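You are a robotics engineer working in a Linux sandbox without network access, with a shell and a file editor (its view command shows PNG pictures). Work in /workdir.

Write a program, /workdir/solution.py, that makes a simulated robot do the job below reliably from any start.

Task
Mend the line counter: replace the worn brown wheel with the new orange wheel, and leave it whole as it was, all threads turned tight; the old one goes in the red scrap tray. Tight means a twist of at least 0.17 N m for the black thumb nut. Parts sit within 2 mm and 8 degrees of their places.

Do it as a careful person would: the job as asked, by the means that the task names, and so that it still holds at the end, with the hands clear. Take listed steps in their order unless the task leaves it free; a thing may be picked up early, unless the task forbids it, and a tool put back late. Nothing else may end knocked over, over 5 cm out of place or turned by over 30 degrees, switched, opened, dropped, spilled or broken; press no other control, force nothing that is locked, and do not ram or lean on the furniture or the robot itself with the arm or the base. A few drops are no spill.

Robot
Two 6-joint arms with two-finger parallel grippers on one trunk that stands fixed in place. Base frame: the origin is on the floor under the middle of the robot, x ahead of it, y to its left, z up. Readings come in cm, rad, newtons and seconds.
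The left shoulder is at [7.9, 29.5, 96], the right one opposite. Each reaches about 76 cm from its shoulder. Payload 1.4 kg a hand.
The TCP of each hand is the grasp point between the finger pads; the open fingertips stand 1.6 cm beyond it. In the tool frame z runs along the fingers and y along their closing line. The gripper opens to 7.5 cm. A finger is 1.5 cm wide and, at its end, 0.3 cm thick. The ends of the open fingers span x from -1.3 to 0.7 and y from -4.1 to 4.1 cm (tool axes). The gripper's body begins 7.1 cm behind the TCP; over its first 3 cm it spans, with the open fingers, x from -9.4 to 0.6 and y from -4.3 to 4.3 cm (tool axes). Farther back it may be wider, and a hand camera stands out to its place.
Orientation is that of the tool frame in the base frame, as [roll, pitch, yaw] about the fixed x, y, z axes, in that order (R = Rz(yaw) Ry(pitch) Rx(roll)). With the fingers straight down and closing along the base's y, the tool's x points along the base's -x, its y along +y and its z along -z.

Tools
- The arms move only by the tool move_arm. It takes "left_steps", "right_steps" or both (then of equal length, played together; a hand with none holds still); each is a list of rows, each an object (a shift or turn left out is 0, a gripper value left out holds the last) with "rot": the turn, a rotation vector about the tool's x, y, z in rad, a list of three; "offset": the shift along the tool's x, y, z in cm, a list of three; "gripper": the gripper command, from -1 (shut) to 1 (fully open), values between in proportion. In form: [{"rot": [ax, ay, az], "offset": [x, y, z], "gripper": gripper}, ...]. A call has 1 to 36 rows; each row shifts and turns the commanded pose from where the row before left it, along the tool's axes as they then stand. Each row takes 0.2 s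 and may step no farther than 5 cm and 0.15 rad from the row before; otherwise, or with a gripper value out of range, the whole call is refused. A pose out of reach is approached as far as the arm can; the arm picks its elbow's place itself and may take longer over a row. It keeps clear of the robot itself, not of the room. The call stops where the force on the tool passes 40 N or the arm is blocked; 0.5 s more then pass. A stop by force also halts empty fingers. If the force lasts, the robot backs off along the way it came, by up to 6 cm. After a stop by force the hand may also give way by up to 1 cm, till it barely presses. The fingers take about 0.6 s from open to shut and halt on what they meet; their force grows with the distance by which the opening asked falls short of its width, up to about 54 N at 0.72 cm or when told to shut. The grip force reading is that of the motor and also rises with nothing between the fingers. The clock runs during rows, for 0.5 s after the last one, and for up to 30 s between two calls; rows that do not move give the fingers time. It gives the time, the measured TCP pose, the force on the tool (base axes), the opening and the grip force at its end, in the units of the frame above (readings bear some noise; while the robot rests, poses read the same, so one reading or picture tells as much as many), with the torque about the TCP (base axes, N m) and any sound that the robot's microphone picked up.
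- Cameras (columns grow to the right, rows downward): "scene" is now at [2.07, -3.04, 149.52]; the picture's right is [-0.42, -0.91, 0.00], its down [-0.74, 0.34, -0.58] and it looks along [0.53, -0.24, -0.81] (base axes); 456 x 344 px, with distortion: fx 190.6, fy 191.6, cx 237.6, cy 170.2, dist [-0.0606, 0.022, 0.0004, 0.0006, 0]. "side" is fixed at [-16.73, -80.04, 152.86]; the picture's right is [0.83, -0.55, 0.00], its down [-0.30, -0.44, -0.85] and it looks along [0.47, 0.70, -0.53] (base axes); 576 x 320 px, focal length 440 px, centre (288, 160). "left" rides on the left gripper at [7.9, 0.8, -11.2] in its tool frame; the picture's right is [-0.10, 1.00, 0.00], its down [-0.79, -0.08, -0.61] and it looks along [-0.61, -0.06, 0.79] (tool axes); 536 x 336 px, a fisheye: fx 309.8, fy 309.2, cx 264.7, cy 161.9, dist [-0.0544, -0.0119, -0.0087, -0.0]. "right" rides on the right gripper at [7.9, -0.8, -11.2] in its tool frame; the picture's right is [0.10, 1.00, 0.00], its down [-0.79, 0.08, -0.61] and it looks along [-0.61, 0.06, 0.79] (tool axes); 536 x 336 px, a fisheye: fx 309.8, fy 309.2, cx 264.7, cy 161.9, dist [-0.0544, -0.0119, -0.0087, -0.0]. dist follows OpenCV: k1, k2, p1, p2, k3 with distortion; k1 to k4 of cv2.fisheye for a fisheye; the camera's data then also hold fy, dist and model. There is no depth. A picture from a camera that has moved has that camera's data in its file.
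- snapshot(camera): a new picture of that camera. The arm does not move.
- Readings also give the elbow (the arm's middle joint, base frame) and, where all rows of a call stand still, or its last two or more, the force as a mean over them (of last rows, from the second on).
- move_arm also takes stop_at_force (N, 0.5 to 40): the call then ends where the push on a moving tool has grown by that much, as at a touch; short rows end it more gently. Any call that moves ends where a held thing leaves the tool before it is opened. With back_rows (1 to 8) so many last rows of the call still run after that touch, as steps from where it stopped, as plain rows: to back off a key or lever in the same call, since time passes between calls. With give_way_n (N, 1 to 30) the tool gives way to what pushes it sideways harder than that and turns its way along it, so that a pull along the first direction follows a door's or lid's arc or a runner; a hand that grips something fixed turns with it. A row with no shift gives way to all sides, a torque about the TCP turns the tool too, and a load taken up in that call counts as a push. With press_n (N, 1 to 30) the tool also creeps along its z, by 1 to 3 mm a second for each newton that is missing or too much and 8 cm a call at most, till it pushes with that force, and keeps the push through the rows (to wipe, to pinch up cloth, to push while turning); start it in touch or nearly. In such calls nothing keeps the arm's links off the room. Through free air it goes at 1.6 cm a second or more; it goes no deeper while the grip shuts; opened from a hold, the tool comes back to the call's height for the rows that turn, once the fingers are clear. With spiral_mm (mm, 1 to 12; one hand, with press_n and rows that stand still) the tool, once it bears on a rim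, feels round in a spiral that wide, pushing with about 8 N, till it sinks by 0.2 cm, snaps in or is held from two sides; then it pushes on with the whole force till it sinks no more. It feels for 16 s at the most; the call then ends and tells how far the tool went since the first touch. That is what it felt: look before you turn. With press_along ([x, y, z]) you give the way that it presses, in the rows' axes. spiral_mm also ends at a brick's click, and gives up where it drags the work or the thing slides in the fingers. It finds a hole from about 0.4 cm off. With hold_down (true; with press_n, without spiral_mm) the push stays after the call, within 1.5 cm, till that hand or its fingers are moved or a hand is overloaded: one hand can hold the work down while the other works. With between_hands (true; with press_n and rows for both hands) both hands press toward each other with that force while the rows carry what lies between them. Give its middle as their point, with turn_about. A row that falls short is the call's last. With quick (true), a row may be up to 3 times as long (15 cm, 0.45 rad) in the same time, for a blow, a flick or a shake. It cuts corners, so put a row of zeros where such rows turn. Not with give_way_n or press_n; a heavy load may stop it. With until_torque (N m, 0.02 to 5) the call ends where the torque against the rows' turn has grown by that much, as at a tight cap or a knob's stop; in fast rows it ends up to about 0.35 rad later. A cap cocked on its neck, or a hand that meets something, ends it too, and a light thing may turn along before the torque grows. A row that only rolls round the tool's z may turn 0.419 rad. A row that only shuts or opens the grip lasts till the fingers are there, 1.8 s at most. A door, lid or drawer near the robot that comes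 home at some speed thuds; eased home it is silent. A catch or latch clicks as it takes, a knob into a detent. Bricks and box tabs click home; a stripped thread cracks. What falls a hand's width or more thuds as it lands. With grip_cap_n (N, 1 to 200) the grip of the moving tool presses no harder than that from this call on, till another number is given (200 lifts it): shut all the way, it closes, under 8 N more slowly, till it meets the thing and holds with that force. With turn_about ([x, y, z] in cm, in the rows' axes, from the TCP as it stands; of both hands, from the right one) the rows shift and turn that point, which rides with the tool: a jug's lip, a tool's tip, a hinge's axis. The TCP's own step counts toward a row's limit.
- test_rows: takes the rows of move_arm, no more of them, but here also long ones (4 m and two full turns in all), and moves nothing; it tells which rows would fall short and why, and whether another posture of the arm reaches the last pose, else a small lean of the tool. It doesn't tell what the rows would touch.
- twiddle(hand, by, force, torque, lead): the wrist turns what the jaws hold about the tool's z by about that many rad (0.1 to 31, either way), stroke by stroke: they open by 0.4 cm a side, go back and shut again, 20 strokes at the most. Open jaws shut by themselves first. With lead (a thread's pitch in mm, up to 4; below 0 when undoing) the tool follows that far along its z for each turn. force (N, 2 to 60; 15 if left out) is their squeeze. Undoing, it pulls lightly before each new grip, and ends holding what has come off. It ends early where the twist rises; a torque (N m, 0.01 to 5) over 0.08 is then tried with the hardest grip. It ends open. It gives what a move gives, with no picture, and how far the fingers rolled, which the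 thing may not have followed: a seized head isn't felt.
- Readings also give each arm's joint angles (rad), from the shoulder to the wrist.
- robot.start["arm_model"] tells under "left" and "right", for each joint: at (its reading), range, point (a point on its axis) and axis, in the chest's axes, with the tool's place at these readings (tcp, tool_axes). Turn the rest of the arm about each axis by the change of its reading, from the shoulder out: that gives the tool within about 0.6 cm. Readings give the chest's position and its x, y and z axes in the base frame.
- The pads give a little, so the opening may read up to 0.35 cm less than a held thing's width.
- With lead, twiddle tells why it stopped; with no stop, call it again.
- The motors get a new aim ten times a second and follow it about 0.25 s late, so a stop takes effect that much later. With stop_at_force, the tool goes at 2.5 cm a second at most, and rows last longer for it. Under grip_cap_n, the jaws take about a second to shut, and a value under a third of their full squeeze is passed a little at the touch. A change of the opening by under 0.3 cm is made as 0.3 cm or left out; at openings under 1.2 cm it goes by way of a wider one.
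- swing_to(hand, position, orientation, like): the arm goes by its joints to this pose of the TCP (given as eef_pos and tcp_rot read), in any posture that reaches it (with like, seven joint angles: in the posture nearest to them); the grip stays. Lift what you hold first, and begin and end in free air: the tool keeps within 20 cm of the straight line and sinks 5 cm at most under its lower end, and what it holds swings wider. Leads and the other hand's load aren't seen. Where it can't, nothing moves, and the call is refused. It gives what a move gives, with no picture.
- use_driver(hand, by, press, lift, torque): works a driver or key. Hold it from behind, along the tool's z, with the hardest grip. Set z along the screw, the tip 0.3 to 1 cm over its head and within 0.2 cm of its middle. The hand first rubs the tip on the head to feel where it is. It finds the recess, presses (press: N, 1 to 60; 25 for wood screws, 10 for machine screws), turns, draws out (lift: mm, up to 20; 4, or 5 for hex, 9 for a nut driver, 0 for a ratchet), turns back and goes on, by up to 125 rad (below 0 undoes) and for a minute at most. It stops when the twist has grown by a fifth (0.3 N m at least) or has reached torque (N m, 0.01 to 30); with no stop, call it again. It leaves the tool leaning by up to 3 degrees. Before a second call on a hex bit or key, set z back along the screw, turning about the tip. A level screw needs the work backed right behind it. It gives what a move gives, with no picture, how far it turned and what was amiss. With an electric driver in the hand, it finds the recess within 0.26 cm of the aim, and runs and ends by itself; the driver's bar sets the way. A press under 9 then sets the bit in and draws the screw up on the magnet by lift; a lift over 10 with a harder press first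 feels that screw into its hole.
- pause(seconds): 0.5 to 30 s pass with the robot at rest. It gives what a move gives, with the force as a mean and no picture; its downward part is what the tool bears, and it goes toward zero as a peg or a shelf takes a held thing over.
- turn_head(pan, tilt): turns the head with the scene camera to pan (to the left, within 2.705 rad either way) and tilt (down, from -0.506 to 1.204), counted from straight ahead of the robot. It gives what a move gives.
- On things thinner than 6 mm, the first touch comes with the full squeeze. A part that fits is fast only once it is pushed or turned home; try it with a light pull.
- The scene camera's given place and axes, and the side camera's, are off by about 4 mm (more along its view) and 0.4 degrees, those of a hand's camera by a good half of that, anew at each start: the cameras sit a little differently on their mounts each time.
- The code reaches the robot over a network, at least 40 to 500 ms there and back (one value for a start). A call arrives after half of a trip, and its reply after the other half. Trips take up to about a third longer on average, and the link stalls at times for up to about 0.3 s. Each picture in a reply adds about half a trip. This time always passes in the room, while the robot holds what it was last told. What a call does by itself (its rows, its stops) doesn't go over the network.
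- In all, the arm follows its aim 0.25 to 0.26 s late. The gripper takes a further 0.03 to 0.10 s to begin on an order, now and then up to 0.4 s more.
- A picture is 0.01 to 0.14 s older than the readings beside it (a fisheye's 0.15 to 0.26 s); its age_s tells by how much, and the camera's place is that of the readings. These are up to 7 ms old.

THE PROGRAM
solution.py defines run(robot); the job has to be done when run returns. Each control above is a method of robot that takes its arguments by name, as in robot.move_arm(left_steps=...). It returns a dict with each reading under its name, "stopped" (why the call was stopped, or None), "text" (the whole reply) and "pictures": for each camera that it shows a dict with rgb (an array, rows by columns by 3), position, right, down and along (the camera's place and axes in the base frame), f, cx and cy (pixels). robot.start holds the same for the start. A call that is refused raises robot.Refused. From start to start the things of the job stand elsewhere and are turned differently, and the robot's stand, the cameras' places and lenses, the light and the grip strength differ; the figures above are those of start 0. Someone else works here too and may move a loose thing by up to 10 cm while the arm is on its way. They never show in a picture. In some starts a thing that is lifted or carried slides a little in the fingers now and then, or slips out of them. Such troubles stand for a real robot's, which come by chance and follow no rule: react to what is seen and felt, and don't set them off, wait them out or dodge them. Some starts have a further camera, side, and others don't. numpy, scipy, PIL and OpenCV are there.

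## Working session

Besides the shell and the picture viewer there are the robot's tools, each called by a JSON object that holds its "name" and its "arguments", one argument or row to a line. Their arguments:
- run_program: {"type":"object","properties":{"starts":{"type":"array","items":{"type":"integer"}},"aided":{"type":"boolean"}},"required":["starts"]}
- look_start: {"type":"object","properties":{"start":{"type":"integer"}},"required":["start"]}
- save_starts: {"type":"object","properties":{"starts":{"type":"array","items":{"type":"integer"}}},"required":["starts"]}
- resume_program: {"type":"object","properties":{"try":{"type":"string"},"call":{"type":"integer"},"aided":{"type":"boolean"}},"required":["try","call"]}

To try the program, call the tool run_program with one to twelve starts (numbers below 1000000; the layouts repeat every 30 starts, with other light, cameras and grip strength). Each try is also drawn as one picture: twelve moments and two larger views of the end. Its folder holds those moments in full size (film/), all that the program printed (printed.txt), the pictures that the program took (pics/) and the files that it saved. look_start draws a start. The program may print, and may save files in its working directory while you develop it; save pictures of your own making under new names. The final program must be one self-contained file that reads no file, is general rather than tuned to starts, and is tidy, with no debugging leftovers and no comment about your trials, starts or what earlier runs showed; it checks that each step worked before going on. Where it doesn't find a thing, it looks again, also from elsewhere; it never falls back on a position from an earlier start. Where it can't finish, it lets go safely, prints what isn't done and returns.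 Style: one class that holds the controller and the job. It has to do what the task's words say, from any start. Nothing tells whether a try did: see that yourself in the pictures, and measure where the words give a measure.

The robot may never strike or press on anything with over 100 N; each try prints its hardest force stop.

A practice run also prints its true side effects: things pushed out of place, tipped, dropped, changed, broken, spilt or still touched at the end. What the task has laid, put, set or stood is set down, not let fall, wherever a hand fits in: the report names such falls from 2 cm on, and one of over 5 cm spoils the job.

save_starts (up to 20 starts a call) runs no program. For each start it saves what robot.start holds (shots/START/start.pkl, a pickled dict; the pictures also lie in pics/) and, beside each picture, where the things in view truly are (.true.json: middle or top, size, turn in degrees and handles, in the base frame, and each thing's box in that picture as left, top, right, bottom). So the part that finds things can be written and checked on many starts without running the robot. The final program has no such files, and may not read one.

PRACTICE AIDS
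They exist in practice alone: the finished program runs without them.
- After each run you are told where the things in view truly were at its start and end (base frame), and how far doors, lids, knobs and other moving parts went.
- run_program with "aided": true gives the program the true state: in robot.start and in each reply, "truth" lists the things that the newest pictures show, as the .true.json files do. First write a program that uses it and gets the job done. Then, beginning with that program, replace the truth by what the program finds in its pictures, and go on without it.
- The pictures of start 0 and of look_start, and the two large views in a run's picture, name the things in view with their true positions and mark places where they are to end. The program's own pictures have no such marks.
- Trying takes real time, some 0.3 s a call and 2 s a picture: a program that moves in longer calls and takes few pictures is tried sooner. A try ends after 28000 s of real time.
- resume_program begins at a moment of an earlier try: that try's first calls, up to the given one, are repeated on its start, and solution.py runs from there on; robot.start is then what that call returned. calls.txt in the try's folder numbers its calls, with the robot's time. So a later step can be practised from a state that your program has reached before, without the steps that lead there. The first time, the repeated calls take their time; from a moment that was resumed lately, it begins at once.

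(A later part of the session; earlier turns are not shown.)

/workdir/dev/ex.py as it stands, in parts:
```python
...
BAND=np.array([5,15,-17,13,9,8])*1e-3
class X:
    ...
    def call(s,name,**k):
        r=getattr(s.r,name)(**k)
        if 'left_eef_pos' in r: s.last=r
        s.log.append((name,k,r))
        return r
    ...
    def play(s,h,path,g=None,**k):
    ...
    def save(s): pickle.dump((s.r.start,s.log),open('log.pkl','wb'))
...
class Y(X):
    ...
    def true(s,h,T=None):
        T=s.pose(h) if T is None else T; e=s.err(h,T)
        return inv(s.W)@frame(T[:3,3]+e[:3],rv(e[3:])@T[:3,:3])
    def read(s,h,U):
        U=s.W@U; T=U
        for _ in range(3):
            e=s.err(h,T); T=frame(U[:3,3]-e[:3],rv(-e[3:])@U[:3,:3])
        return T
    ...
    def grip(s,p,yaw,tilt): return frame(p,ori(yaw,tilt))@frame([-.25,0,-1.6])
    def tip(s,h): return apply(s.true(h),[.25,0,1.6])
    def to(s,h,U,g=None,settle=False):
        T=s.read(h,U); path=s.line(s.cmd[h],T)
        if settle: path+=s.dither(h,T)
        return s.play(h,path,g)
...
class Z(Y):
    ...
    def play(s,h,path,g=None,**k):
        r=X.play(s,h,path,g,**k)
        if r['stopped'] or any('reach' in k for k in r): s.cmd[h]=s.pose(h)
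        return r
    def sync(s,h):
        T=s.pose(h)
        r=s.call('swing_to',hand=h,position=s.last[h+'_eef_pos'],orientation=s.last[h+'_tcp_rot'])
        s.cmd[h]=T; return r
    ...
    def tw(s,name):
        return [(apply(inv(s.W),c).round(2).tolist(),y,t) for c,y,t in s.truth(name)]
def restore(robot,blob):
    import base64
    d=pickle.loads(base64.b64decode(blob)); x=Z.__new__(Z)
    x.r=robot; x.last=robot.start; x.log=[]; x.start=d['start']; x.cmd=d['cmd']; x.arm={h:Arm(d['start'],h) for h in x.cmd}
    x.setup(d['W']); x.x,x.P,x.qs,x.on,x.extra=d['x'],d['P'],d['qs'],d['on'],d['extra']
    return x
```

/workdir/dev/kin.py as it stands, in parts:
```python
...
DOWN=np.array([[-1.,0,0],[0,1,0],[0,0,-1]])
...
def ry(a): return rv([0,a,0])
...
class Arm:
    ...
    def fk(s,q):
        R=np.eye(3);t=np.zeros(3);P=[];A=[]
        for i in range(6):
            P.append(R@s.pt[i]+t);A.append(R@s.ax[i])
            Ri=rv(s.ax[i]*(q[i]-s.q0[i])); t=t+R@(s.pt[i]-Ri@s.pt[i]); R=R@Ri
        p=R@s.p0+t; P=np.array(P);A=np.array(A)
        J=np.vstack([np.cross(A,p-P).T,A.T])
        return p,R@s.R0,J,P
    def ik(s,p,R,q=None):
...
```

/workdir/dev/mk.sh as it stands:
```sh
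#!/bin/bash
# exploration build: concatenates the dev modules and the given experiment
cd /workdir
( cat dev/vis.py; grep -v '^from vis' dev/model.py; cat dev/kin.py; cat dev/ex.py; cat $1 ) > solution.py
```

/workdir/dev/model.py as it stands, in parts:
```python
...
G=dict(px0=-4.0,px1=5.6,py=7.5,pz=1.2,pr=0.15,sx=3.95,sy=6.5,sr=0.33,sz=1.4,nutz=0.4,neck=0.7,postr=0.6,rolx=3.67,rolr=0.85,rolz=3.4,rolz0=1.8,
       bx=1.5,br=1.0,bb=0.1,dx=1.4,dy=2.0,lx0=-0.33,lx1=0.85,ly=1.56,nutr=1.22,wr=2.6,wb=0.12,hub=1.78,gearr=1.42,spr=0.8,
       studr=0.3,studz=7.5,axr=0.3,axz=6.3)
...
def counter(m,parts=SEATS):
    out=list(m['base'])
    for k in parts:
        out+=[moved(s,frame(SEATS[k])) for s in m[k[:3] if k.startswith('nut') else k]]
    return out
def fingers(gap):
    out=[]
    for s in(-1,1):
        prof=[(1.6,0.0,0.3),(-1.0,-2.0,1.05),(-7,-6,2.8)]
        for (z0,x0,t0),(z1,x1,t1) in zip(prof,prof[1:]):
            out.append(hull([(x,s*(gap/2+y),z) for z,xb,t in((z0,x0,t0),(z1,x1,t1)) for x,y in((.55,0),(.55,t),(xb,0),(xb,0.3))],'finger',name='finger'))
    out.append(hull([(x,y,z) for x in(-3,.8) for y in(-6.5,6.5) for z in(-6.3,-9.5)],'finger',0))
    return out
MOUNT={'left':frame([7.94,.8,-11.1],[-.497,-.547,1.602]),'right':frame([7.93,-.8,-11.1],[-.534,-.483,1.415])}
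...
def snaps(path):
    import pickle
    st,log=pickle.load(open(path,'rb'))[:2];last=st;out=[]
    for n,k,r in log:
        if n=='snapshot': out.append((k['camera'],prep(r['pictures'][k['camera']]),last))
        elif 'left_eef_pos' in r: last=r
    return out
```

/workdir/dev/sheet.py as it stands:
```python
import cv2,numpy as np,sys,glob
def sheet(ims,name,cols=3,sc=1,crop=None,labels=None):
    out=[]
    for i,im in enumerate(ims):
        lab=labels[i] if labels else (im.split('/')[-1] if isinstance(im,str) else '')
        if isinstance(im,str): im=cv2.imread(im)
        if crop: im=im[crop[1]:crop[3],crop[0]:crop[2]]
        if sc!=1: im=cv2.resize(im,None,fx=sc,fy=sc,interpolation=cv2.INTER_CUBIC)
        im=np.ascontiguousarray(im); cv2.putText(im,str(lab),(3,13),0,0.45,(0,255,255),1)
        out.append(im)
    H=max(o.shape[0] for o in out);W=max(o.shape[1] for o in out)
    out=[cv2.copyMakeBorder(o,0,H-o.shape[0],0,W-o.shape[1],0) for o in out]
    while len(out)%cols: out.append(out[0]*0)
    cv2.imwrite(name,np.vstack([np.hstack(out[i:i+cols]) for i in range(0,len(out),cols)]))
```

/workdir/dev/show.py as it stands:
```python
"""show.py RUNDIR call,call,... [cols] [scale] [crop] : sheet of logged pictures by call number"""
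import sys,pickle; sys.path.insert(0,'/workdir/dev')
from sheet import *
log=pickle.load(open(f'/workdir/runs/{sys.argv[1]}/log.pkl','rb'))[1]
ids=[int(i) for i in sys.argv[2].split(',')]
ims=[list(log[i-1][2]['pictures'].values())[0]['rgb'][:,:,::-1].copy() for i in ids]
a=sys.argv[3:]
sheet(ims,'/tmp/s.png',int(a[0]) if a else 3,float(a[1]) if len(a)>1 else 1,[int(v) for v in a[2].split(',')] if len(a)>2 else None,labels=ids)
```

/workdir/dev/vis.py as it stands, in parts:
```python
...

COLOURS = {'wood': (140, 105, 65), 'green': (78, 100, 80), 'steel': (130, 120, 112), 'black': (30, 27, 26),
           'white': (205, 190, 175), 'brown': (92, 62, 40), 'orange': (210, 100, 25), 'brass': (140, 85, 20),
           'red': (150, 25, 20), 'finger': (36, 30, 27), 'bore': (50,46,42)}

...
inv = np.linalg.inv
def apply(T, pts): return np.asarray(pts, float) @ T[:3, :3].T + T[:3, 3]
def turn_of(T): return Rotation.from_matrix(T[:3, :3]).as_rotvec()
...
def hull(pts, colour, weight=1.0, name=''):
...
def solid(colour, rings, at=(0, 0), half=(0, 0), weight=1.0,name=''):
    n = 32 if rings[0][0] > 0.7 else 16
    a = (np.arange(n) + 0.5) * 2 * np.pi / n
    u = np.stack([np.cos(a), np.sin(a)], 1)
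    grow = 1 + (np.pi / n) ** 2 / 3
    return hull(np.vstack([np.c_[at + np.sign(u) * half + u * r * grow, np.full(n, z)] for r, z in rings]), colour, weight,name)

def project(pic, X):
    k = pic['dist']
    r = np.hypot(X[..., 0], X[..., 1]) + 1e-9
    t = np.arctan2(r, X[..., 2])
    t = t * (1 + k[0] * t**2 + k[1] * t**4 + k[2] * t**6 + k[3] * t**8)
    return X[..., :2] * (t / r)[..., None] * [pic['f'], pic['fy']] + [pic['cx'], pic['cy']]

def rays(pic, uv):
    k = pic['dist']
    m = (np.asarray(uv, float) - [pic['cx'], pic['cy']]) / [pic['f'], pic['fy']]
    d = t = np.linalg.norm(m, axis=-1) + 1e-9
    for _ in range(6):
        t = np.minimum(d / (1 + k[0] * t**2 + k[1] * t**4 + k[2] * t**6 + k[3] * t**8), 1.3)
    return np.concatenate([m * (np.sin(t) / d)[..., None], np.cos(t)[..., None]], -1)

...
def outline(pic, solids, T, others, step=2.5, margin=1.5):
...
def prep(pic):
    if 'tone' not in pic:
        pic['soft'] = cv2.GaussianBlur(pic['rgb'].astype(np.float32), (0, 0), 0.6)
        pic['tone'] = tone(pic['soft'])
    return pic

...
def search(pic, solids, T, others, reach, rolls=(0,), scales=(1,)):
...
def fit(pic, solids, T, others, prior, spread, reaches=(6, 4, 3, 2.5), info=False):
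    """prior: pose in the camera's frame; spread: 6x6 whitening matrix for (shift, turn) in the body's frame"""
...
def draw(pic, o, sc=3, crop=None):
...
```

View /tmp/s.png

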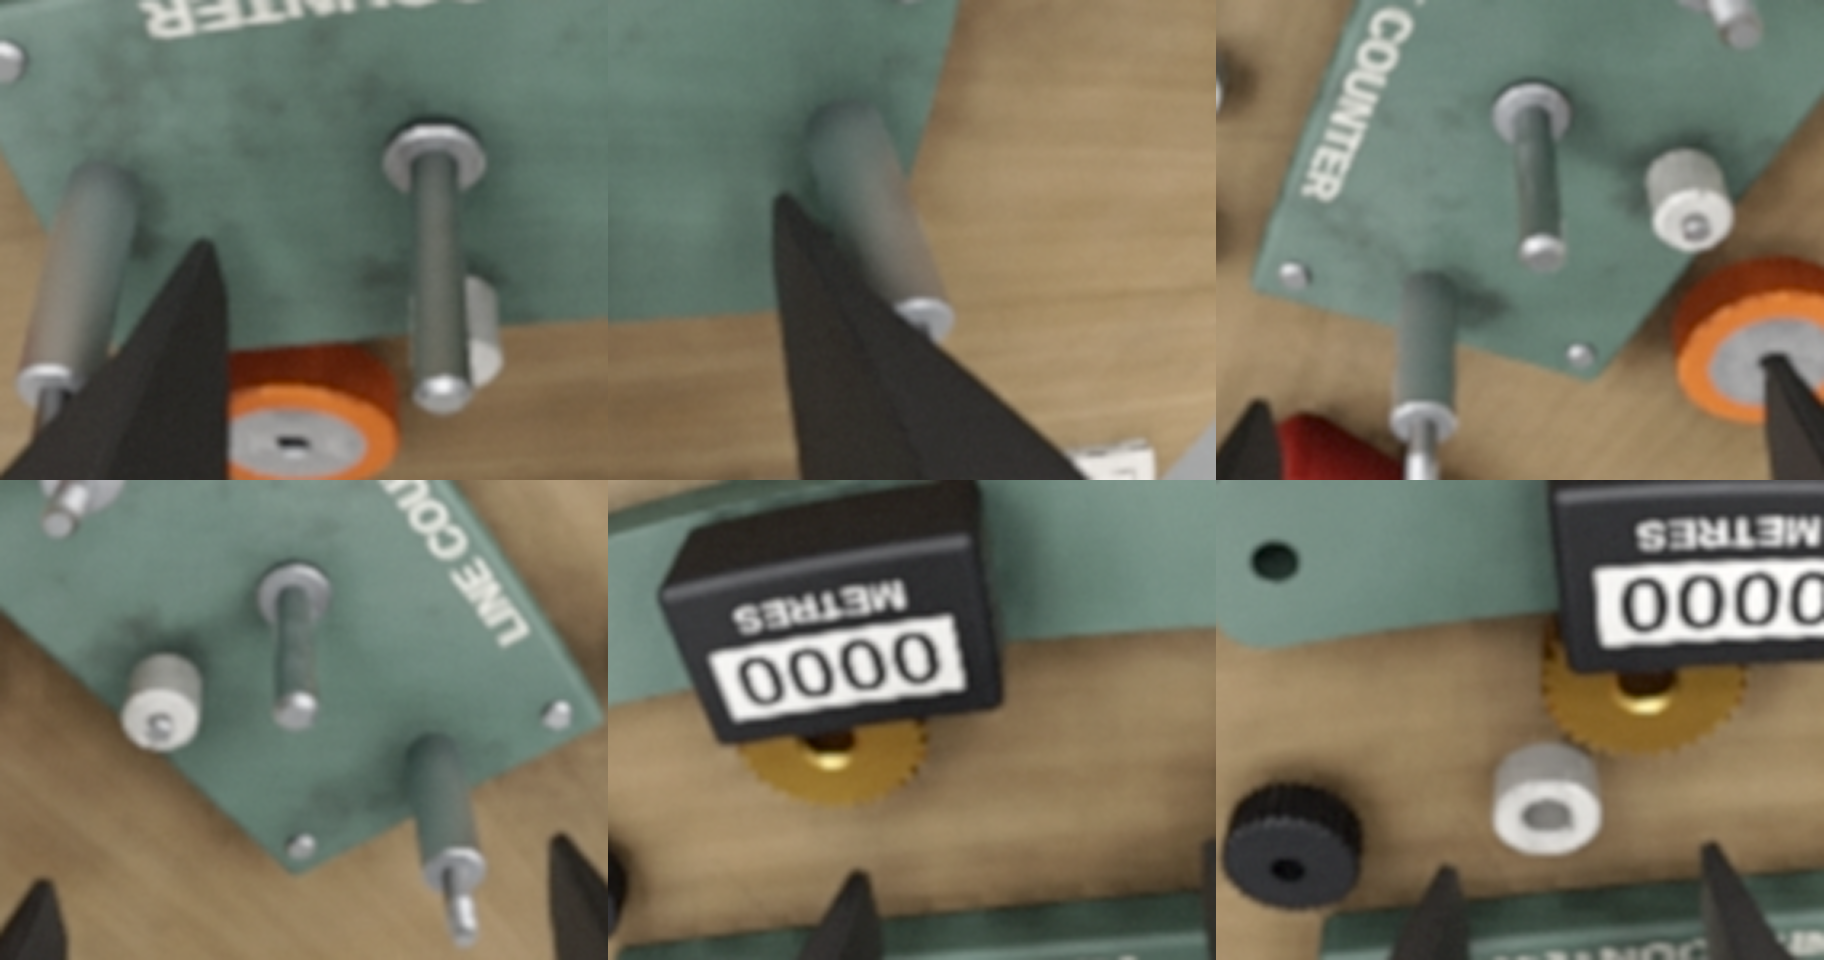

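```bash
cd /workdir; python3 - <<'E'
import re
s=open('dev/vis.py').read()
s=s.replace("'bore': (50,46,42)}","'bore': (50,46,42), 'shiny': (170,162,160), 'hub': (150,143,140)}")
s=s.replace("'steel': (130, 120, 112)","'steel': (105, 100, 90)")
open('dev/vis.py','w').write(s)
s=open('dev/model.py').read()
a=s.index('G=dict('); b=s.index('SEATS=')
s=s[:a]+'''G=dict(px0=-4.0,px1=5.6,py=7.5,pz=1.2,pr=0.15,sx=3.95,sy=6.5,sr=0.33,sz=1.4,nutz=0.4,postr=0.6,rolx=3.67,rolr=0.85,rolz=3.4,rolz0=1.8,
       bx=1.5,br=1.0,bb=0.1,dx=1.4,dy=2.0,lx0=-0.33,lx1=0.85,ly=1.56,nutr=1.22,wr=2.6,wb=0.12,hub=1.78,gearr=1.42,spr=0.8,
       studr=0.3,studz=7.5,axr=0.4,axz=6.3,colr=0.8,colz=1.8,by=7.0,postz=5.6,holer=.35,posty=5.8)
def rod(c,r,z0,z1,b=0,**k):
    return solid(c,[(r,z0),(r,z1)] if not b else [(r-b,z0),(r,z0+b),(r,z1-b),(r-b,z1)],**k)
def disc(c,r,z,**k): return rod(c,r,z-.01,z+.01,**k)
def build(g):
    g=type('G',(),g); m={}
    cx=(g.px0+g.px1)/2
    m['base']=[solid('green',[(g.pr*.7,0),(g.pr,g.pr*.5),(g.pr,g.pz-g.pr),(g.pr*.7,g.pz-.3*g.pr),(0.01,g.pz)],at=(cx,0),half=((g.px1-g.px0)/2-g.pr,g.py-g.pr),name='plate')]
    m['base']+=[solid('shiny',[(g.sr,g.pz),(g.sr*.8,g.sz)],at=(cx+a*g.sx,b*g.sy),name='screw') for a in(-1,1) for b in(-1,1)]
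    for b in(-1,1):
        at=(0,b*g.posty)
        m['base']+=[rod('steel',g.postr,1.2,g.postz-.02,at=at,name='post',weight=0),disc('shiny',g.postr,g.postz-.02,at=at,name='posttop'),
                    solid('shiny',[(g.studr,5.6),(g.studr,g.studz-.1),(g.studr-.1,g.studz)],at=at,name='stud')]
    m['base']+=[rod('white',g.rolr,g.rolz0,g.rolz,at=(g.rolx,0),name='roller')]
    m['base']+=[rod('steel',g.colr,1.2,g.colz-.03,weight=0),disc('shiny',g.colr,g.colz-.03,name='collar'),rod('steel',g.axr,1.2,g.axz-.1,weight=0),solid('shiny',[(g.axr,g.axz-.1),(g.axr-.1,g.axz)],name='axletip')]
    m['bridge']=[rod('green',g.br,0,1,g.bb,half=(g.bx-g.br,g.by-g.br),name='bridge'),rod('black',.15,1,2.8,.1,half=(g.dx-.15,g.dy-.15),name='dial'),
                 rod('white',.01,2.8,2.81,at=((g.lx0+g.lx1)/2,0),half=((g.lx1-g.lx0)/2,g.ly),name='label')]+[disc('black',g.holer,1,at=(0,b*5.8),name='hole') for b in(-1,1)]
    m['nut']=[rod('black',g.nutr,g.nutz,1.4,.05,name='nut'),rod('black',.7,0,g.nutz,name='neck',weight=0)]
    for k,c in(('old','brown'),('new','orange')):
        m[k]=[rod(c,g.wr,0,1.6,g.wb,name=k),disc('hub',g.hub,1.6,name='hub')]
    m['gear']=[rod('brass',g.gearr,0,1,name='gear')]
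    m['spacer']=[rod('white',g.spr,0,1,name='spacer')]
    return m
'''+s[b:]
open('dev/model.py','w').write(s)
E
cat > dev/bundle.py <<'E'
import sys,pickle; sys.path.insert(0,'/workdir/dev')
from model import *
from scipy.spatial import cKDTree
np.set_printoptions(precision=2,suppress=True,linewidth=200)
data=[]
for run in ('009_start2','009_start9'):
    for h,pic,last in snaps(f'/workdir/runs/{run}/log.pkl'):
        if last[h+'_gripper_force']>5: continue
        data.append([pic,pic['on'],pic['guess'],[(f,inv(MOUNT[h])) for f in fingers(last[h+'_finger_gap'])],h])
print(len(data))
g=dict(G); keys=[k for k in g if k not in('pz','posty','holer')]
for it in range(3):
    m=build(g); ms=[build({**g,k:g[k]+.03}) for k in keys]
    A=np.eye(len(keys))*30.; b=30*np.array([G[k]-g[k] for k in keys]); stats={}
    for d in data:
        pic,on,T,oth,h=d; C=counter(m,on)
        if it==0: T=search(pic,C,T,oth,14)
        T,good,o,H=fit(pic,C,T,oth,T,np.diag([1,1,1,30,30,30.]),(6,4,3,2.5) if it==0 else (3,2.5)); d[2]=T
        if good<.65: continue
        X=apply(T,o['P']); uv=project(pic,X); miss=((o['goal']-uv)*o['n']).sum(1)
        w=o['w0']*o['w']*np.maximum(1-(miss/2)**2,0)**2
        Gm=np.stack([((project(pic,X+0.01*a)-uv)*o['n']).sum(1) for a in T[:3,:3].T],1)*100
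        J=np.c_[Gm,np.cross(o['P'],Gm)]; K=np.zeros((len(w),len(keys)))
        for j,mm in enumerate(ms):
            C2=counter(mm,on)
            for i,(s1,s2) in enumerate(zip(C,C2)):
                sel=o['owner']==i
                if not sel.any() or (s1['ends'].shape==s2['ends'].shape and np.allclose(s1['ends'],s2['ends'])): continue
                v1=cKDTree(s1['ends'].reshape(-1,3)); V2=np.unique(s2['ends'].reshape(-1,3),axis=0); V1=np.unique(s1['ends'].reshape(-1,3),axis=0)
                # support-function change along the plane through the eye and the edge
                r0=rays(pic,uv[sel]); r1=rays(pic,uv[sel]+o['n'][sel][:,::-1]*[1,-1]); N=np.cross(r0,r1); N/=np.linalg.norm(N,axis=1)[:,None]
                N*=np.sign((N*(rays(pic,uv[sel]+o['n'][sel])-r0)).sum(1))[:,None]; Nb=N@T[:3,:3]
                K[sel,j]=((V2@Nb.T).max(0)-(V1@Nb.T).max(0))/.03*(Gm[sel]*Nb).sum(1)
        Hjj=J.T@(J*w[:,None])+np.eye(6)*1e-3; Hjk=J.T@(K*w[:,None]); S=np.linalg.solve(Hjj,np.c_[Hjk,J.T@(w*miss)])
        A+=K.T@(K*w[:,None])-Hjk.T@S[:,:-1]; b+=K.T@(w*miss)-Hjk.T@S[:,-1]
        for i,s in enumerate(C):
            sel=o['owner']==i
            if sel.any(): stats.setdefault(s['name'],[]).append(np.c_[miss[sel],o['w0'][sel]])
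    dl=np.linalg.solve(A,b); sd=np.sqrt(np.diag(inv(A)))
    for k,v in zip(keys,dl): g[k]+=v
    print(it,' '.join(f'{k}={g[k]:.2f}' for k in keys))
for k,v in stats.items():
    v=np.vstack(v); ok=(v[:,1]>0)&(abs(v[:,0])<1.2); print(k,len(v),'ok %.2f rms %.2f'%(ok.mean(),np.sqrt((v[ok,0]**2).mean())),end=' | ')
pickle.dump((g,[d[2] for d in data]),open('/tmp/g.pkl','wb'))
E
time python3 dev/bundle.py
```

```text
76
0 px0=-4.05 px1=5.59 py=7.49 pr=0.07 sx=3.94 sy=6.49 sr=0.29 sz=1.47 nutz=0.42 postr=0.68 rolx=3.67 rolr=0.81 rolz=3.33 rolz0=1.86 bx=1.49 br=0.90 bb=0.04 dx=1.39 dy=1.97 lx0=-0.29 lx1=0.86 ly=1.53 nutr=1.26 wr=2.59 wb=0.09 hub=1.79 gearr=1.45 spr=0.83 studr=0.27 studz=7.51 axr=0.39 axz=6.22 colr=0.79 colz=1.77 by=6.99 postz=5.56
1 px0=-4.07 px1=5.57 py=7.48 pr=0.01 sx=3.92 sy=6.49 sr=0.28 sz=1.54 nutz=0.42 postr=0.70 rolx=3.67 rolr=0.79 rolz=3.31 rolz0=1.85 bx=1.49 br=0.86 bb=0.02 dx=1.39 dy=1.97 lx0=-0.28 lx1=0.85 ly=1.53 nutr=1.27 wr=2.59 wb=0.08 hub=1.80 gearr=1.47 spr=0.85 studr=0.25 studz=7.53 axr=0.40 axz=6.17 colr=0.80 colz=1.74 by=6.99 postz=5.55
2 px0=-4.07 px1=5.56 py=7.47 pr=-0.01 sx=3.91 sy=6.49 sr=0.28 sz=1.57 nutz=0.42 postr=0.71 rolx=3.67 rolr=0.79 rolz=3.31 rolz0=1.85 bx=1.49 br=0.84 bb=0.02 dx=1.38 dy=1.97 lx0=-0.28 lx1=0.85 ly=1.53 nutr=1.27 wr=2.59 wb=0.07 hub=1.80 gearr=1.48 spr=0.86 studr=0.24 studz=7.54 axr=0.40 axz=6.16 colr=0.80 colz=1.74 by=6.99 postz=5.55
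plate 9386 ok 0.98 rms 0.28 | screw 1800 ok 0.76 rms 0.57 | bridge 1699 ok 0.93 rms 0.32 | dial 1225 ok 0.89 rms 0.38 | label 700 ok 1.00 rms 0.38 | nut 690 ok 0.93 rms 0.33 | old 3102 ok 0.94 rms 0.38 | hub 1682 ok 0.92 rms 0.27 | spacer 441 ok 0.55 rms 0.51 | gear 628 ok 0.81 rms 0.60 | roller 785 ok 0.94 rms 0.36 | stud 1386 ok 0.61 rms 0.55 | hole 73 ok 0.30 rms 0.83 | posttop 1216 ok 0.92 rms 0.33 | axletip 547 ok 0.82 rms 0.40 | collar 330 ok 0.95 rms 0.39 | 
real	0m40.680s
user	1m1.248s
sys	0m0.811s
```

```bash
cd /workdir; python3 - <<'E'
s=open('dev/model.py').read()
a=s.index('G=dict('); b=s.index('def rod')
s=s[:a]+'''G=dict(px0=-4.07,px1=5.56,py=7.48,pz=1.2,pr=0.02,sx=3.92,sy=6.5,sr=0.28,sz=1.53,nutz=0.42,postr=0.7,rolx=3.67,rolr=0.8,rolz=3.32,rolz0=1.85,
       bx=1.5,br=.82,bb=0.02,dx=1.38,dy=1.97,lx0=-0.28,lx1=0.85,ly=1.53,nutr=1.26,wr=2.6,wb=0.07,hub=1.8,gearr=1.47,spr=0.85,
       studr=0.26,studz=7.52,axr=0.4,axz=6.18,colr=0.8,colz=1.76,by=7.0,postz=5.57,holer=.35,posty=5.8)
'''+s[b:]
open('dev/model.py','w').write(s)
E
cat > dev/fing.py <<'E'
import sys,pickle; sys.path.insert(0,'/workdir/dev')
from model import *
np.set_printoptions(precision=2,suppress=True,linewidth=200)
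F=dict(xf0=.55,xb0=0.0,t0=.3,xf1=.55,xb1=-2.0,t1=1.05,xf2=.55,xb2=-4.3,t2=2.,y0=0,y1=0)
def fing(f,gap):
    out=[]
    prof=[(1.6,f['xf0'],f['xb0'],f['t0'],f['y0']),(-1,f['xf1'],f['xb1'],f['t1'],f['y1']),(-4,f['xf2'],f['xb2'],f['t2'],f['y1'])]
    for s in(-1,1):
        for p in zip(prof,prof[1:]):
            out.append(hull([(x,s*(gap/2+y),z) for z,xf,xb,t,y0 in p for x,y in((xf,y0),(xf,t),(xb,y0),(xb,.3))],'finger',name='finger'))
        out.append(hull([(x,s*(gap/2+y),z) for z in(-4,-7) for x in(1,-6) for y in(0,3)],'finger',0))
    return out
if __name__=='__main__':
    data=[]
    for s in range(30):
        st=pickle.load(open(f'/workdir/shots/{s}/start.pkl','rb'))
        for h in('left','right'): data.append([prep(st['pictures'][h]),st[h+'_finger_gap'],h,inv(MOUNT[h]),(s,h)])
    for run in ('009_start2','009_start9'):
        for h,pic,last in snaps(f'/workdir/runs/{run}/log.pkl')[::2]:
            if last[h+'_gripper_force']<5: data.append([pic,last[h+'_finger_gap'],h,inv(MOUNT[h]),(run,h)])
    g=dict(F); keys=list(g)
    SP=np.diag([4,4,4,250,250,250.])*.5
    for it in range(5):
        A=np.eye(len(keys))*10.; b=10*np.array([F[k]-g[k] for k in keys]); res={}
        for d in data:
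            pic,gap,h,T,key=d; C=fing(g,gap); T0=inv(MOUNT[h])
            if it==0: T=search(pic,C,T,[],14)
            T,good,o,H=fit(pic,C,T,[],T0,SP,(6,4,3,2.5)); d[3]=T
            if good<.4: continue
            off=inv(T0)@T; res.setdefault(key,[]).append(np.r_[off[:3,3]*10,np.degrees(turn_of(off)),good,gap])
            X=apply(T,o['P']); uv=project(pic,X); miss=((o['goal']-uv)*o['n']).sum(1)
            w=o['w0']*o['w']*np.maximum(1-(miss/2.5)**2,0)**2
            Gm=np.stack([((project(pic,X+0.01*a)-uv)*o['n']).sum(1) for a in T[:3,:3].T],1)*100
            J=np.c_[Gm,np.cross(o['P'],Gm)]; K=np.zeros((len(w),len(keys)))
            for j,k in enumerate(keys):
                o2=outline(pic,fing({**g,k:g[k]+.03},gap),T,[],step=.5)
                dd=o['uv'][:,None]-o2['uv'][None]; i=((dd**2).sum(2)+100*(1-o['n']@o2['n'].T)).argmin(1)
                K[:,j]=np.clip(((o2['uv'][i]-o['uv'])*o['n']).sum(1)/.03,-40,40)
            S0=SP.T@SP*(1 if isinstance(key[0],int) else .02)
            Hjj=J.T@(J*w[:,None])+S0; Hjk=J.T@(K*w[:,None]); S=np.linalg.solve(Hjj,np.c_[Hjk,J.T@(w*miss)-S0@np.r_[off[:3,3],turn_of(off)]])
            A+=K.T@(K*w[:,None])-Hjk.T@S[:,:-1]; b+=K.T@(w*miss)-Hjk.T@S[:,-1]
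        for k,v in zip(keys,np.linalg.solve(A,b)): g[k]+=v
        print(it,' '.join(f'{k}={g[k]:.2f}' for k in keys))
    for h in('left','right'):
        v=np.array([r[0] for k,r in res.items() if isinstance(k[0],int) and k[1]==h]); print(h,len(v),v.mean(0),v.std(0))
    for k,r in res.items():
        if len(r)>1 or k in((2,'left'),(9,'right')): print(k,np.mean(r,0),np.std(r,0))
    from sheet import sheet
    ims=[]
    for d in (data[3],data[62],data[75],data[-5]):
        pic,gap,h,T,key=d; T,good,o,H=fit(pic,fing(g,gap),T,[],inv(MOUNT[h]),SP); ims.append(draw(pic,o,2,(90,90,450,260)))
    sheet(ims,'/tmp/s.png',2)
E
time python3 dev/fing.py
```

```text
0 xf0=0.65 xb0=-0.32 t0=0.35 xf1=0.82 xb1=-2.22 t1=0.68 xf2=1.24 xb2=-4.05 t2=1.42 y0=0.06 y1=0.02
1 xf0=0.72 xb0=-0.44 t0=0.34 xf1=0.84 xb1=-2.33 t1=0.67 xf2=1.26 xb2=-4.13 t2=1.40 y0=0.04 y1=0.03
2 xf0=0.73 xb0=-0.47 t0=0.33 xf1=0.81 xb1=-2.48 t1=0.69 xf2=1.22 xb2=-4.29 t2=1.44 y0=0.04 y1=0.06
3 xf0=0.73 xb0=-0.48 t0=0.31 xf1=0.79 xb1=-2.59 t1=0.70 xf2=1.17 xb2=-4.41 t2=1.49 y0=0.03 y1=0.07
4 xf0=0.73 xb0=-0.49 t0=0.30 xf1=0.77 xb1=-2.66 t1=0.69 xf2=1.12 xb2=-4.48 t2=1.52 y0=0.01 y1=0.07
left 30 [-1.39 -0.3   0.59  0.3   0.1   0.05  0.84  7.5 ] [2.31 1.17 2.98 0.11 0.17 0.09 0.05 0.01]
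right 30 [-2.03 -0.32  1.27 -0.13  0.12  0.02  0.83  7.5 ] [1.79 1.39 2.65 0.1  0.13 0.09 0.05 0.01]
(2, 'left') [0.85 0.18 0.65 0.49 0.13 0.04 0.87 7.51] [0. 0. 0. 0. 0. 0. 0. 0.]
(9, 'right') [-2.32  1.43  2.73 -0.15 -0.09 -0.13  0.74  7.49] [0. 0. 0. 0. 0. 0. 0. 0.]
('009_start2', 'left') [ 1.    0.2   0.29  0.45 -0.27  0.02  0.79  5.7 ] [0.25 0.06 0.58 0.15 0.35 0.13 0.11 1.59]
('009_start9', 'right') [-2.1   1.45  2.49 -0.16 -0.19 -0.1   0.79  5.71] [0.25 0.09 0.49 0.13 0.32 0.14 0.11 1.58]
real	2m27.874s
user	2m24.886s
sys	0m1.467s
```

View /tmp/s.png

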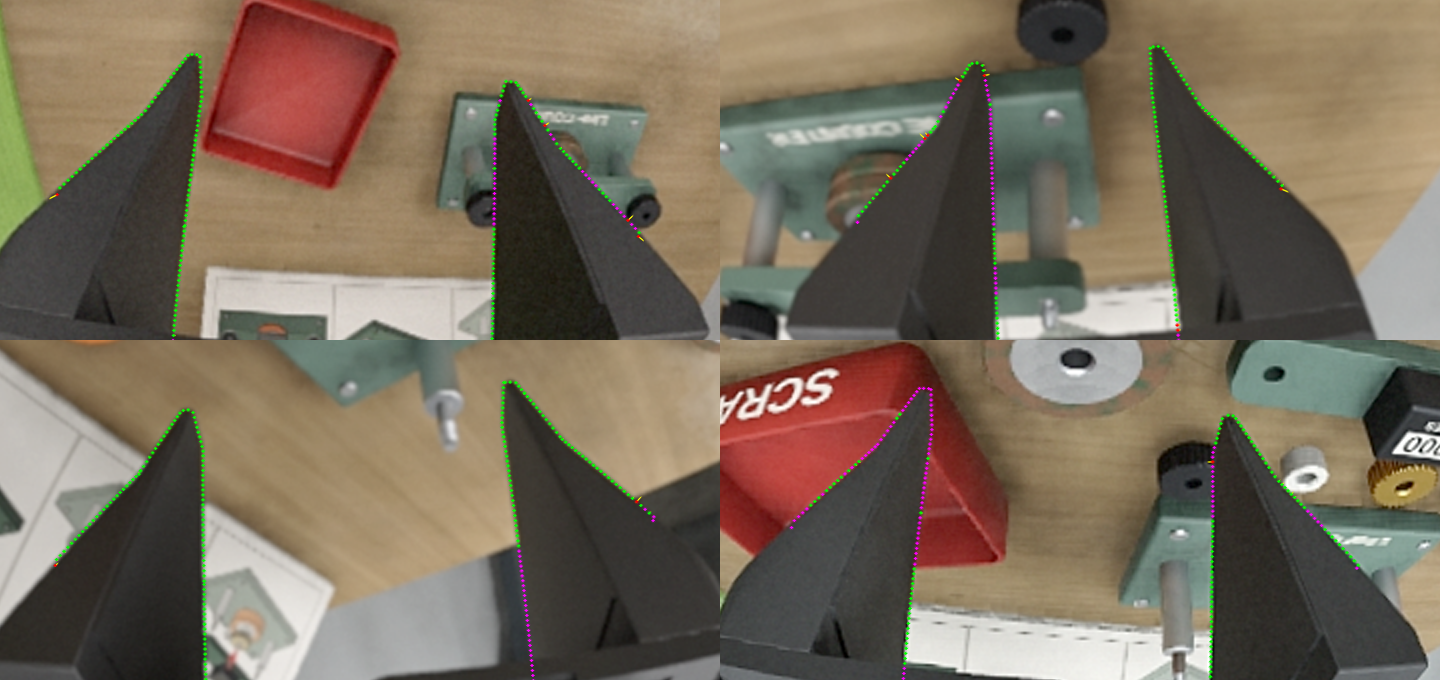

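```bash
cd /workdir
cat > dev/res.sh <<'E'
#!/bin/bash
# res.sh EXP.py run/mark ... : experiment with embedded controller states (BLOBS by name)
cd /workdir; e=$1; shift
dev/mk.sh $e
python3 - "$@" >> solution.py <<'P'
import sys,base64
print('BLOBS=',{a:base64.b64encode(open('runs/'+a.replace('/','/mark_')+'.pkl','rb').read()).decode() for a in sys.argv[1:]})
P
E
chmod +x dev/res.sh; grep MARK runs/009_start*/printed.txt; grep -A1 -E "^(bridge|gear|spacer|old) \[" runs/009_start9/printed.txt | head -3; grep -E "^[0-9.]+ \[" runs/009_start9/printed.txt
python3 - <<'E'
import sys; sys.path.insert(0,'/workdir/dev')
from kin import *
import itertools
np.set_printoptions(precision=1,suppress=True,linewidth=200)
st=pickle.load(open('/workdir/shots/0/start.pkl','rb'))
a=Arm(st,'left'); R=ry(-.35)@DOWN
for p in ([46.5,9.5,82],[51.5,2,82]):
    q=a.ik(np.array(p),R)[0]; J=a.fk(q)[2]
    print(q); print((J[:3]*np.array([5,15,17,13,9,8])*1e-2))
E
```

```text
runs/009_start2/printed.txt:MARK nutsoff 93 223.5
runs/009_start2/printed.txt:MARK bridge 105 234.9
runs/009_start2/printed.txt:MARK gear 127 257.9
runs/009_start2/printed.txt:MARK spacer 149 280.4
runs/009_start2/printed.txt:MARK old 171 303.9
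runs/009_start2/printed.txt:MARK bare 199 337.7
runs/009_start9/printed.txt:MARK nutsoff 93 229.0
runs/009_start9/printed.txt:MARK bridge 105 240.7
runs/009_start9/printed.txt:MARK gear 127 264.5
runs/009_start9/printed.txt:MARK spacer 149 287.9
runs/009_start9/printed.txt:MARK old 171 311.2
runs/009_start9/printed.txt:MARK bare 199 345.8
bridge [-0.16  0.13  6.98]
 look 99 good 0.79 n 656 [ 0.07  0.17 -0.05]
--
3.94 [-0.19 -0.12  6.96]
2.88 [ 0.15 -0.13  4.55]
1.66 [ 0.12 -0.08  3.66]
5.09 [-0.18 -0.06  1.93]
[0.5 0.7 1.5 0.6 1.7 0.5]
[[-1.  -1.9 -5.2 -2.8  0.7 -0. ]
 [-2.   1.   2.7  1.5  1.3 -0.4]
 [-0.  -6.5 -4.5 -0.5  0.1 -0. ]]
[0.6 1.  0.9 0.9 1.8 0.5]
[[-1.4 -1.8 -3.9 -2.7  0.8 -0. ]
 [-2.3  1.1  2.5  1.7  1.3 -0.4]
 [-0.  -7.7 -4.9 -0.5  0.1 -0. ]]
```

```bash
cd /workdir; cat > /tmp/e.py <<'E'
CASES={234.9:('009_start2/bridge','left',[-.07,.02,6.97],5.6,7.5,'bridge'),287.9:('009_start9/spacer','right',[.12,-.08,3.66],3.4,6.2,'spacer')}
def run(robot):
    key,h,seat,z0,top,name=CASES[round(robot.start['time'],1)]
    x=restore(robot,BLOBS[key])
    try: go(x,h,np.array(seat),z0,top,name)
    finally: x.save()
def go(x,h,seat,z0,top,name):
    touch=np.r_[seat[:2],top+seat[2]-z0]
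    G_=lambda p:x.read(h,x.grip(p,0,20))
    def shake(ps,amp): return [x.fk(h,x.q(h,G_(p))+BAND*amp*(-1)**i) for i,p in enumerate(ps)]
    def ff(ps):
        Q=np.array([x.q(h,G_(p)) for p in ps]); d=np.diff(Q,axis=0)
        return [x.fk(h,q+abs(BAND)*np.tanh(v/.0004)) for q,v in zip(Q[1:],d)]
    def rel(): return (x.tip(h)-touch)*10
    offs=[(0,0)]+[(r*np.cos(a),r*np.sin(a)) for r in(.15,.3,.45) for a in np.arange(4)*np.pi/2]
    for o in offs:
      for meth in 'AB':
        p=touch+[o[0],o[1],0]
        x.to(h,x.grip(p+[0,0,.6],0,20),settle=True); s=f'{np.array(o)*10} {meth} hover {rel()}'
        if meth=='A': r=x.play(h,shake([p+[0,0,z] for z in np.linspace(.5,-.8,10)],1.0))
        else: r=x.play(h,ff([p+[0,0,z] for z in np.linspace(.6,-.6,8)]))
        s+=f' down {rel()} F {r[h+"_contact_force"][2]}'
        if rel()[2]>-3:
            if meth=='A':
                t=np.linspace(0,1,36); r=x.play(h,shake([p+[.45*u*np.cos(6*np.pi*u),.45*u*np.sin(6*np.pi*u),-.6] for u in t],1.0))
            else:
                t0=x.last['time']
                r=x.call('move_arm',**{h+'_steps':[{}]*2},press_n=6,spiral_mm=6,press_along=(x.true(h)[:3,:3].T@[0,0,-1.]).round(3).tolist())
                s+=' t%.1f '%(r['time']-t0)+str(r['stopped'])+str({k:v for k,v in r.items() if k not in x.start and k not in('truth','pictures') and 'allow' not in k})
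                x.sync(h)
            s+=f' search {rel()} F {r[h+"_contact_force"][2]}'
        print(s,'IN' if rel()[2]<-3 else 'OUT',x.tw(name))
        x.to(h,x.grip(touch+[0,0,1.7],0,20))
E
dev/res.sh /tmp/e.py 009_start2/bridge 009_start9/spacer
```

```text
(no output)
```

{"name": "resume_program", "arguments": {
  "try": "009_start9",
  "call": 149,
  "aided": true
}}

```text
start 9: the program crashed; ended at 288 s after 0 calls; force stops 0; side effects: counter spacer is still touched; picture: runs/010_start9/film.png
truly, at the start (base frame, cm): new orange wheel middle [44.9, 4.4, 74.8], turned 79.0 degrees; dial bridge middle [46.5, -10.5, 81.0], turned -90.0 degrees; black thumb nut middle [46.5, -4.7, 81.3], turned -90.0 degrees; black thumb nut middle [46.5, -16.3, 81.3], turned -90.0 degrees; worn brown wheel middle [46.5, -10.5, 76.6], turned -90.0 degrees; scrap tray top [41.0, -31.0, 74.4], turned -72.0 degrees; red scrap tray middle [41.0, -31.0, 75.5], turned -72.0 degrees; leaflet middle [67.9, -17.3, 87.3], turned -97.0 degrees
truly, at the end (base frame, cm): new orange wheel middle [44.9, 4.4, 74.8], turned 79.0 degrees; white spacer middle [46.2, -10.7, 81.9], turned -90.0 degrees; brass counter gear middle [39.2, -7.9, 74.5], turned -90.0 degrees; dial bridge middle [33.9, -10.6, 75.4], turned -90.0 degrees; black thumb nut middle [39.1, -3.2, 74.7], turned -134.0 degrees; black thumb nut middle [39.5, -17.3, 74.7], turned -12.0 degrees; worn brown wheel middle [46.5, -10.5, 76.6], turned -90.0 degrees; scrap tray top [41.0, -31.0, 74.4], turned -72.0 degrees; leaflet middle [67.9, -17.3, 87.3], turned -97.0 degrees; red scrap tray middle [41.0, -31.0, 75.5], turned -72.0 degrees
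Traceback (most recent call last):
  File "solution.py", line 419, in run
    key,h,seat,z0,top,name=CASES[round(robot.start['time'],1)]
                           ~~~~~^^^^^^^^^^^^^^^^^^^^^^^^^^^^^^
KeyError: 288.1
```

```bash
cd /workdir; sed -i "s/CASES\[round(robot.start\['time'\],1)\]/CASES[min(CASES,key=lambda t:abs(t-robot.start['time']))]/" /tmp/e.py; dev/res.sh /tmp/e.py 009_start2/bridge 009_start9/spacer
```

```text
(no output)
```

{"name": "resume_program", "arguments": {
  "try": "009_start9",
  "call": 149,
  "aided": true
}}

```text
start 9: the program ran to its end; ended at 614 s after 99 calls; force stops 0; side effects: counter spacer is still touched; picture: runs/011_start9/film.png
truly, at the start (base frame, cm): new orange wheel middle [44.9, 4.4, 74.8], turned 79.0 degrees; dial bridge middle [46.5, -10.5, 81.0], turned -90.0 degrees; black thumb nut middle [46.5, -4.7, 81.3], turned -90.0 degrees; black thumb nut middle [46.5, -16.3, 81.3], turned -90.0 degrees; worn brown wheel middle [46.5, -10.5, 76.6], turned -90.0 degrees; scrap tray top [41.0, -31.0, 74.4], turned -72.0 degrees; red scrap tray middle [41.0, -31.0, 75.5], turned -72.0 degrees; leaflet middle [67.9, -17.3, 87.3], turned -97.0 degrees
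truly, at the end (base frame, cm): new orange wheel middle [44.9, 4.4, 74.8], turned 79.0 degrees; white spacer middle [46.7, -10.8, 82.8], turned -89.0 degrees; brass counter gear middle [39.2, -7.9, 74.5], turned -90.0 degrees; dial bridge middle [33.9, -10.6, 75.4], turned -90.0 degrees; black thumb nut middle [39.1, -3.2, 74.7], turned -134.0 degrees; black thumb nut middle [39.5, -17.3, 74.7], turned -12.0 degrees; worn brown wheel middle [46.5, -10.5, 76.6], turned -90.0 degrees; scrap tray top [41.0, -31.0, 74.4], turned -72.0 degrees; leaflet middle [67.9, -17.3, 87.3], turned -97.0 degrees; red scrap tray middle [41.0, -31.0, 75.5], turned -72.0 degrees
1.18], 'right_mean force': [0.01, 0.07, 4.36], 'the right tool went since the first touch': [0.24, 0.0, -2.8], 'stopped in row 2 (right hand)': 'it sank and bears again, or is held from two sides; the commanded pose is now the measured one'} search [ -1.12  -0.12 -27.91] F 1.6 IN [([0.0, 0.0, 3.9], -90.0, 0)]
[-0. -3.] A hover [-0.23 -2.38  5.88] down [ 0.8  -1.53 -1.94] F 2.0 search [ 0.3  -2.11 -6.53] F 0.7 IN [([0.0, 0.0, 6.1], -89.0, 2)]
[-0. -3.] B hover [-1.54 -3.61  3.5 ] down [-2.01 -3.25 -1.08] F 5.6 t14.9 stopped in row 2 (right hand): it sank and bears again, or is held from two sides; the commanded pose is now the measured one{'left_mean force': [-0.09, -0.28, -0.11], 'right_mean force': [-0.22, 0.35, 7.21], 'the right tool went since the first touch': [-0.03, 0.26, -2.75], 'stopped in row 2 (right hand)': 'it sank and bears again, or is held from two sides; the commanded pose is now the measured one'} search [ -0.05  -0.74 -26.91] F 3.0 IN [([0.0, 0.0, 4.0], -89.0, 5)]
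[4.5 0. ] A hover [ 3.97 -0.74  5.53] down [ 7.22  0.56 -0.5 ] F 3.4 search [ 7.91  0.15 -0.61] F 0.5 OUT [([0.8, 0.1, 6.7], -89.0, 1)]
[4.5 0. ] B hover [ 4.15 -0.59  6.24] down [ 3.22 -0.21 -1.52] F 4.7 t17.1 None{'left_mean force': [0.25, -0.2, 0.1], 'right_mean force': [-0.82, -0.26, 8.17], 'the right tool went since the first touch': [0.02, -0.06, 0.04]} search [ 5.8  -0.94  0.56] F 7.1 OUT [([0.6, -0.1, 6.8], -89.0, 5)]
[0.  4.5] A hover [-1.33  3.47  4.95] down [ 2.88  4.16 -0.13] F 1.9 search [ 4.43  4.67 -0.33] F 0.1 OUT [([0.5, 0.6, 6.7], -89.0, 1)]
[0.  4.5] B hover [-0.13  4.72  6.12] down [-1.68  3.48 -1.04] F 6.5 t16.9 None{'left_mean force': [0.19, -0.19, 0.07], 'right_mean force': [-0.6, -0.02, 8.05], 'the right tool went since the first touch': [0.01, -0.06, 0.02]} search [1.21 2.63 0.78] F 7.7 OUT [([0.1, 0.3, 6.8], -89.0, 5)]
[-4.5  0. ] A hover [-4.27  0.58  5.91] down [-1.21 -0.05 -4.22] F 0.2 IN [([0.0, 0.0, 6.3], -90.0, 1)]
[-4.5  0. ] B hover [-5.36 -1.96  3.94] down [-1.85  0.7  -3.66] F 3.1 IN [([0.0, 0.0, 6.4], -90.0, 1)]
[-0.  -4.5] A hover [-1.08 -4.19  3.02] down [ 2.02 -3.41 -0.21] F 1.7 search [ 3.85 -4.27 -0.32] F -0.4 OUT [([0.4, -0.3, 6.7], -89.0, 1)]
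[-0.  -4.5] B hover [-1.12 -5.08  3.63] down [-0.78 -4.6  -1.34] F 5.6 t16.9 None{'left_mean force': [0.07, -0.18, 0.09], 'right_mean force': [-0.31, 0.11, 8.17], 'the right tool went since the first touch': [0.03, -0.07, -0.05]} search [ 1.49 -3.83  0.21] F 7.4 OUT [([0.1, -0.4, 6.7], -89.0, 6)]
```

{"name": "resume_program", "arguments": {
  "try": "009_start2",
  "call": 105,
  "aided": true
}}

```text
start 2: the program ran to its end; ended at 484 s after 92 calls; force stops 0; side effects: counter bridge is still touched; picture: runs/012_start2/film.png
truly, at the start (base frame, cm): new orange wheel middle [55.8, 5.1, 74.8], turned 122.0 degrees; brass counter gear middle [46.5, 9.5, 78.9], turned -90.0 degrees; dial bridge middle [46.5, 9.5, 81.0], turned -90.0 degrees; black thumb nut middle [46.5, 15.3, 81.3], turned -90.0 degrees; black thumb nut middle [46.5, 3.7, 81.3], turned -90.0 degrees; worn brown wheel middle [46.5, 9.5, 76.6], turned -90.0 degrees; scrap tray top [47.1, -10.5, 74.4], turned 65.0 degrees; red scrap tray middle [47.1, -10.5, 75.5], turned 65.0 degrees
truly, at the end (base frame, cm): new orange wheel middle [55.8, 5.1, 74.8], turned 122.0 degrees; brass counter gear middle [46.5, 9.5, 78.9], turned -90.0 degrees; dial bridge middle [46.0, 9.7, 83.0], turned -90.0 degrees; black thumb nut middle [39.6, 16.6, 74.7], turned 13.0 degrees; black thumb nut middle [39.5, 2.5, 74.7], turned -72.0 degrees; worn brown wheel middle [46.5, 9.5, 76.6], turned -90.0 degrees; scrap tray top [47.1, -10.5, 74.4], turned 65.0 degrees; red scrap tray middle [47.1, -10.5, 75.5], turned 65.0 degrees; leaflet middle [72.6, 10.1, 87.3], turned -91.0 degrees; green t-shirt middle [54.9, -48.5, 74.2], its own corners (two of the hem, then the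 upper outer ends) [[28.9, -66.8, 74.2], [28.9, -30.3, 74.3], [67.6, -21.1, 74.3], [67.6, -76.0, 74.3]], the middle of its top edge [77.3, -48.5, 74.2], 100% lying open
': [-1.02, -0.29, 5.96], 'right_mean force': [0.08, 0.24, 0.14], 'the left tool went since the first touch': [0.13, -0.39, -1.89], 'stopped in row 2 (left hand)': 'it sank and bears again, or is held from two sides; the commanded pose is now the measured one'} search [ -1.31  -0.34 -19.34] F 1.3 IN [([-0.1, 0.0, 7.0], -90.0, 1)]
[-3.  0.] A hover [-6.3   0.82  0.12] down [-1.44 -0.09 -6.8 ] F 0.0 IN [([-0.1, 0.0, 8.2], -90.0, 1)]
[-3.  0.] B hover [-6.89  1.4   0.23] down [-5.92  1.35 -1.14] F 8.7 t6.4 stopped in row 2 (left hand): it sank and bears again, or is held from two sides; the commanded pose is now the measured one{'left_mean force': [-0.77, -1.13, 5.91], 'right_mean force': [0.1, 0.09, 0.1], 'the left tool went since the first touch': [0.47, -0.09, -1.85], 'stopped in row 2 (left hand)': 'it sank and bears again, or is held from two sides; the commanded pose is now the measured one'} search [ -0.84   0.34 -19.34] F 0.7 IN [([0.0, 0.0, 7.1], -90.0, 1)]
[-0. -3.] A hover [-4.06 -0.68  1.01] down [-1.58 -0.34 -8.84] F -1.2 IN [([-0.1, 0.0, 8.1], -90.0, 0)]
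[-0. -3.] B hover [-3.14  0.1  -0.1 ] down [ -1.82  -1.33 -11.53] F -0.2 IN [([0.0, 0.0, 7.8], -90.0, 0)]
[4.5 0. ] A hover [1.29 0.26 1.77] down [ 2.55 -0.17 -0.37] F 4.0 search [ 6.64 -1.18 -0.28] F 1.3 OUT [([0.7, -0.2, 8.9], -90.0, 1)]
[4.5 0. ] B hover [0.98 0.54 2.49] down [ -1.13   0.31 -13.04] F -0.2 IN [([0.0, 0.0, 7.7], -90.0, 0)]
[0.  4.5] A hover [-4.33  5.64  0.08] down [-1.51  4.43 -0.53] F 3.3 search [ 1.72  3.46 -0.44] F 2.7 OUT [([0.2, 0.3, 8.9], -90.0, 1)]
[0.  4.5] B hover [-3.58  5.34  0.29] down [-2.79  4.8  -1.3 ] F 8.5 t16.8 None{'left_mean force': [-1.23, -0.21, 6.86], 'right_mean force': [0.16, 0.15, 0.09], 'the left tool went since the first touch': [0.08, -0.1, -0.03]} search [-2.21  2.38 -0.81] F 6.9 OUT [([-0.1, 0.4, 8.9], -90.0, 2)]
[-4.5  0. ] A hover [-8.41  1.79  0.94] down [-6.1   2.02 -0.79] F 3.1 search [-1.03 -0.08 -5.36] F -0.6 IN [([0.0, 0.0, 8.4], -90.0, 1)]
[-4.5  0. ] B hover [-8.78  1.53 -0.17] down [-7.62  1.62 -1.04] F 8.5 t16.9 None{'left_mean force': [-1.11, -0.81, 6.87], 'right_mean force': [0.17, 0.13, 0.1], 'the left tool went since the first touch': [0.19, 0.18, -0.06]} search [-4.81  3.37 -0.77] F 6.5 OUT [([-0.4, 0.4, 8.9], -91.0, 4)]
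[-0.  -4.5] A hover [-3.42 -1.82  0.08] down [-1.54 -1.41 -9.06] F -1.1 IN [([0.0, -0.1, 8.0], -90.0, 0)]
[-0.  -4.5] B hover [-3.49 -2.28 -0.72] down [ -2.24  -1.75 -12.56] F 0.3 IN [([0.0, 0.0, 7.8], -90.0, 0)]
```

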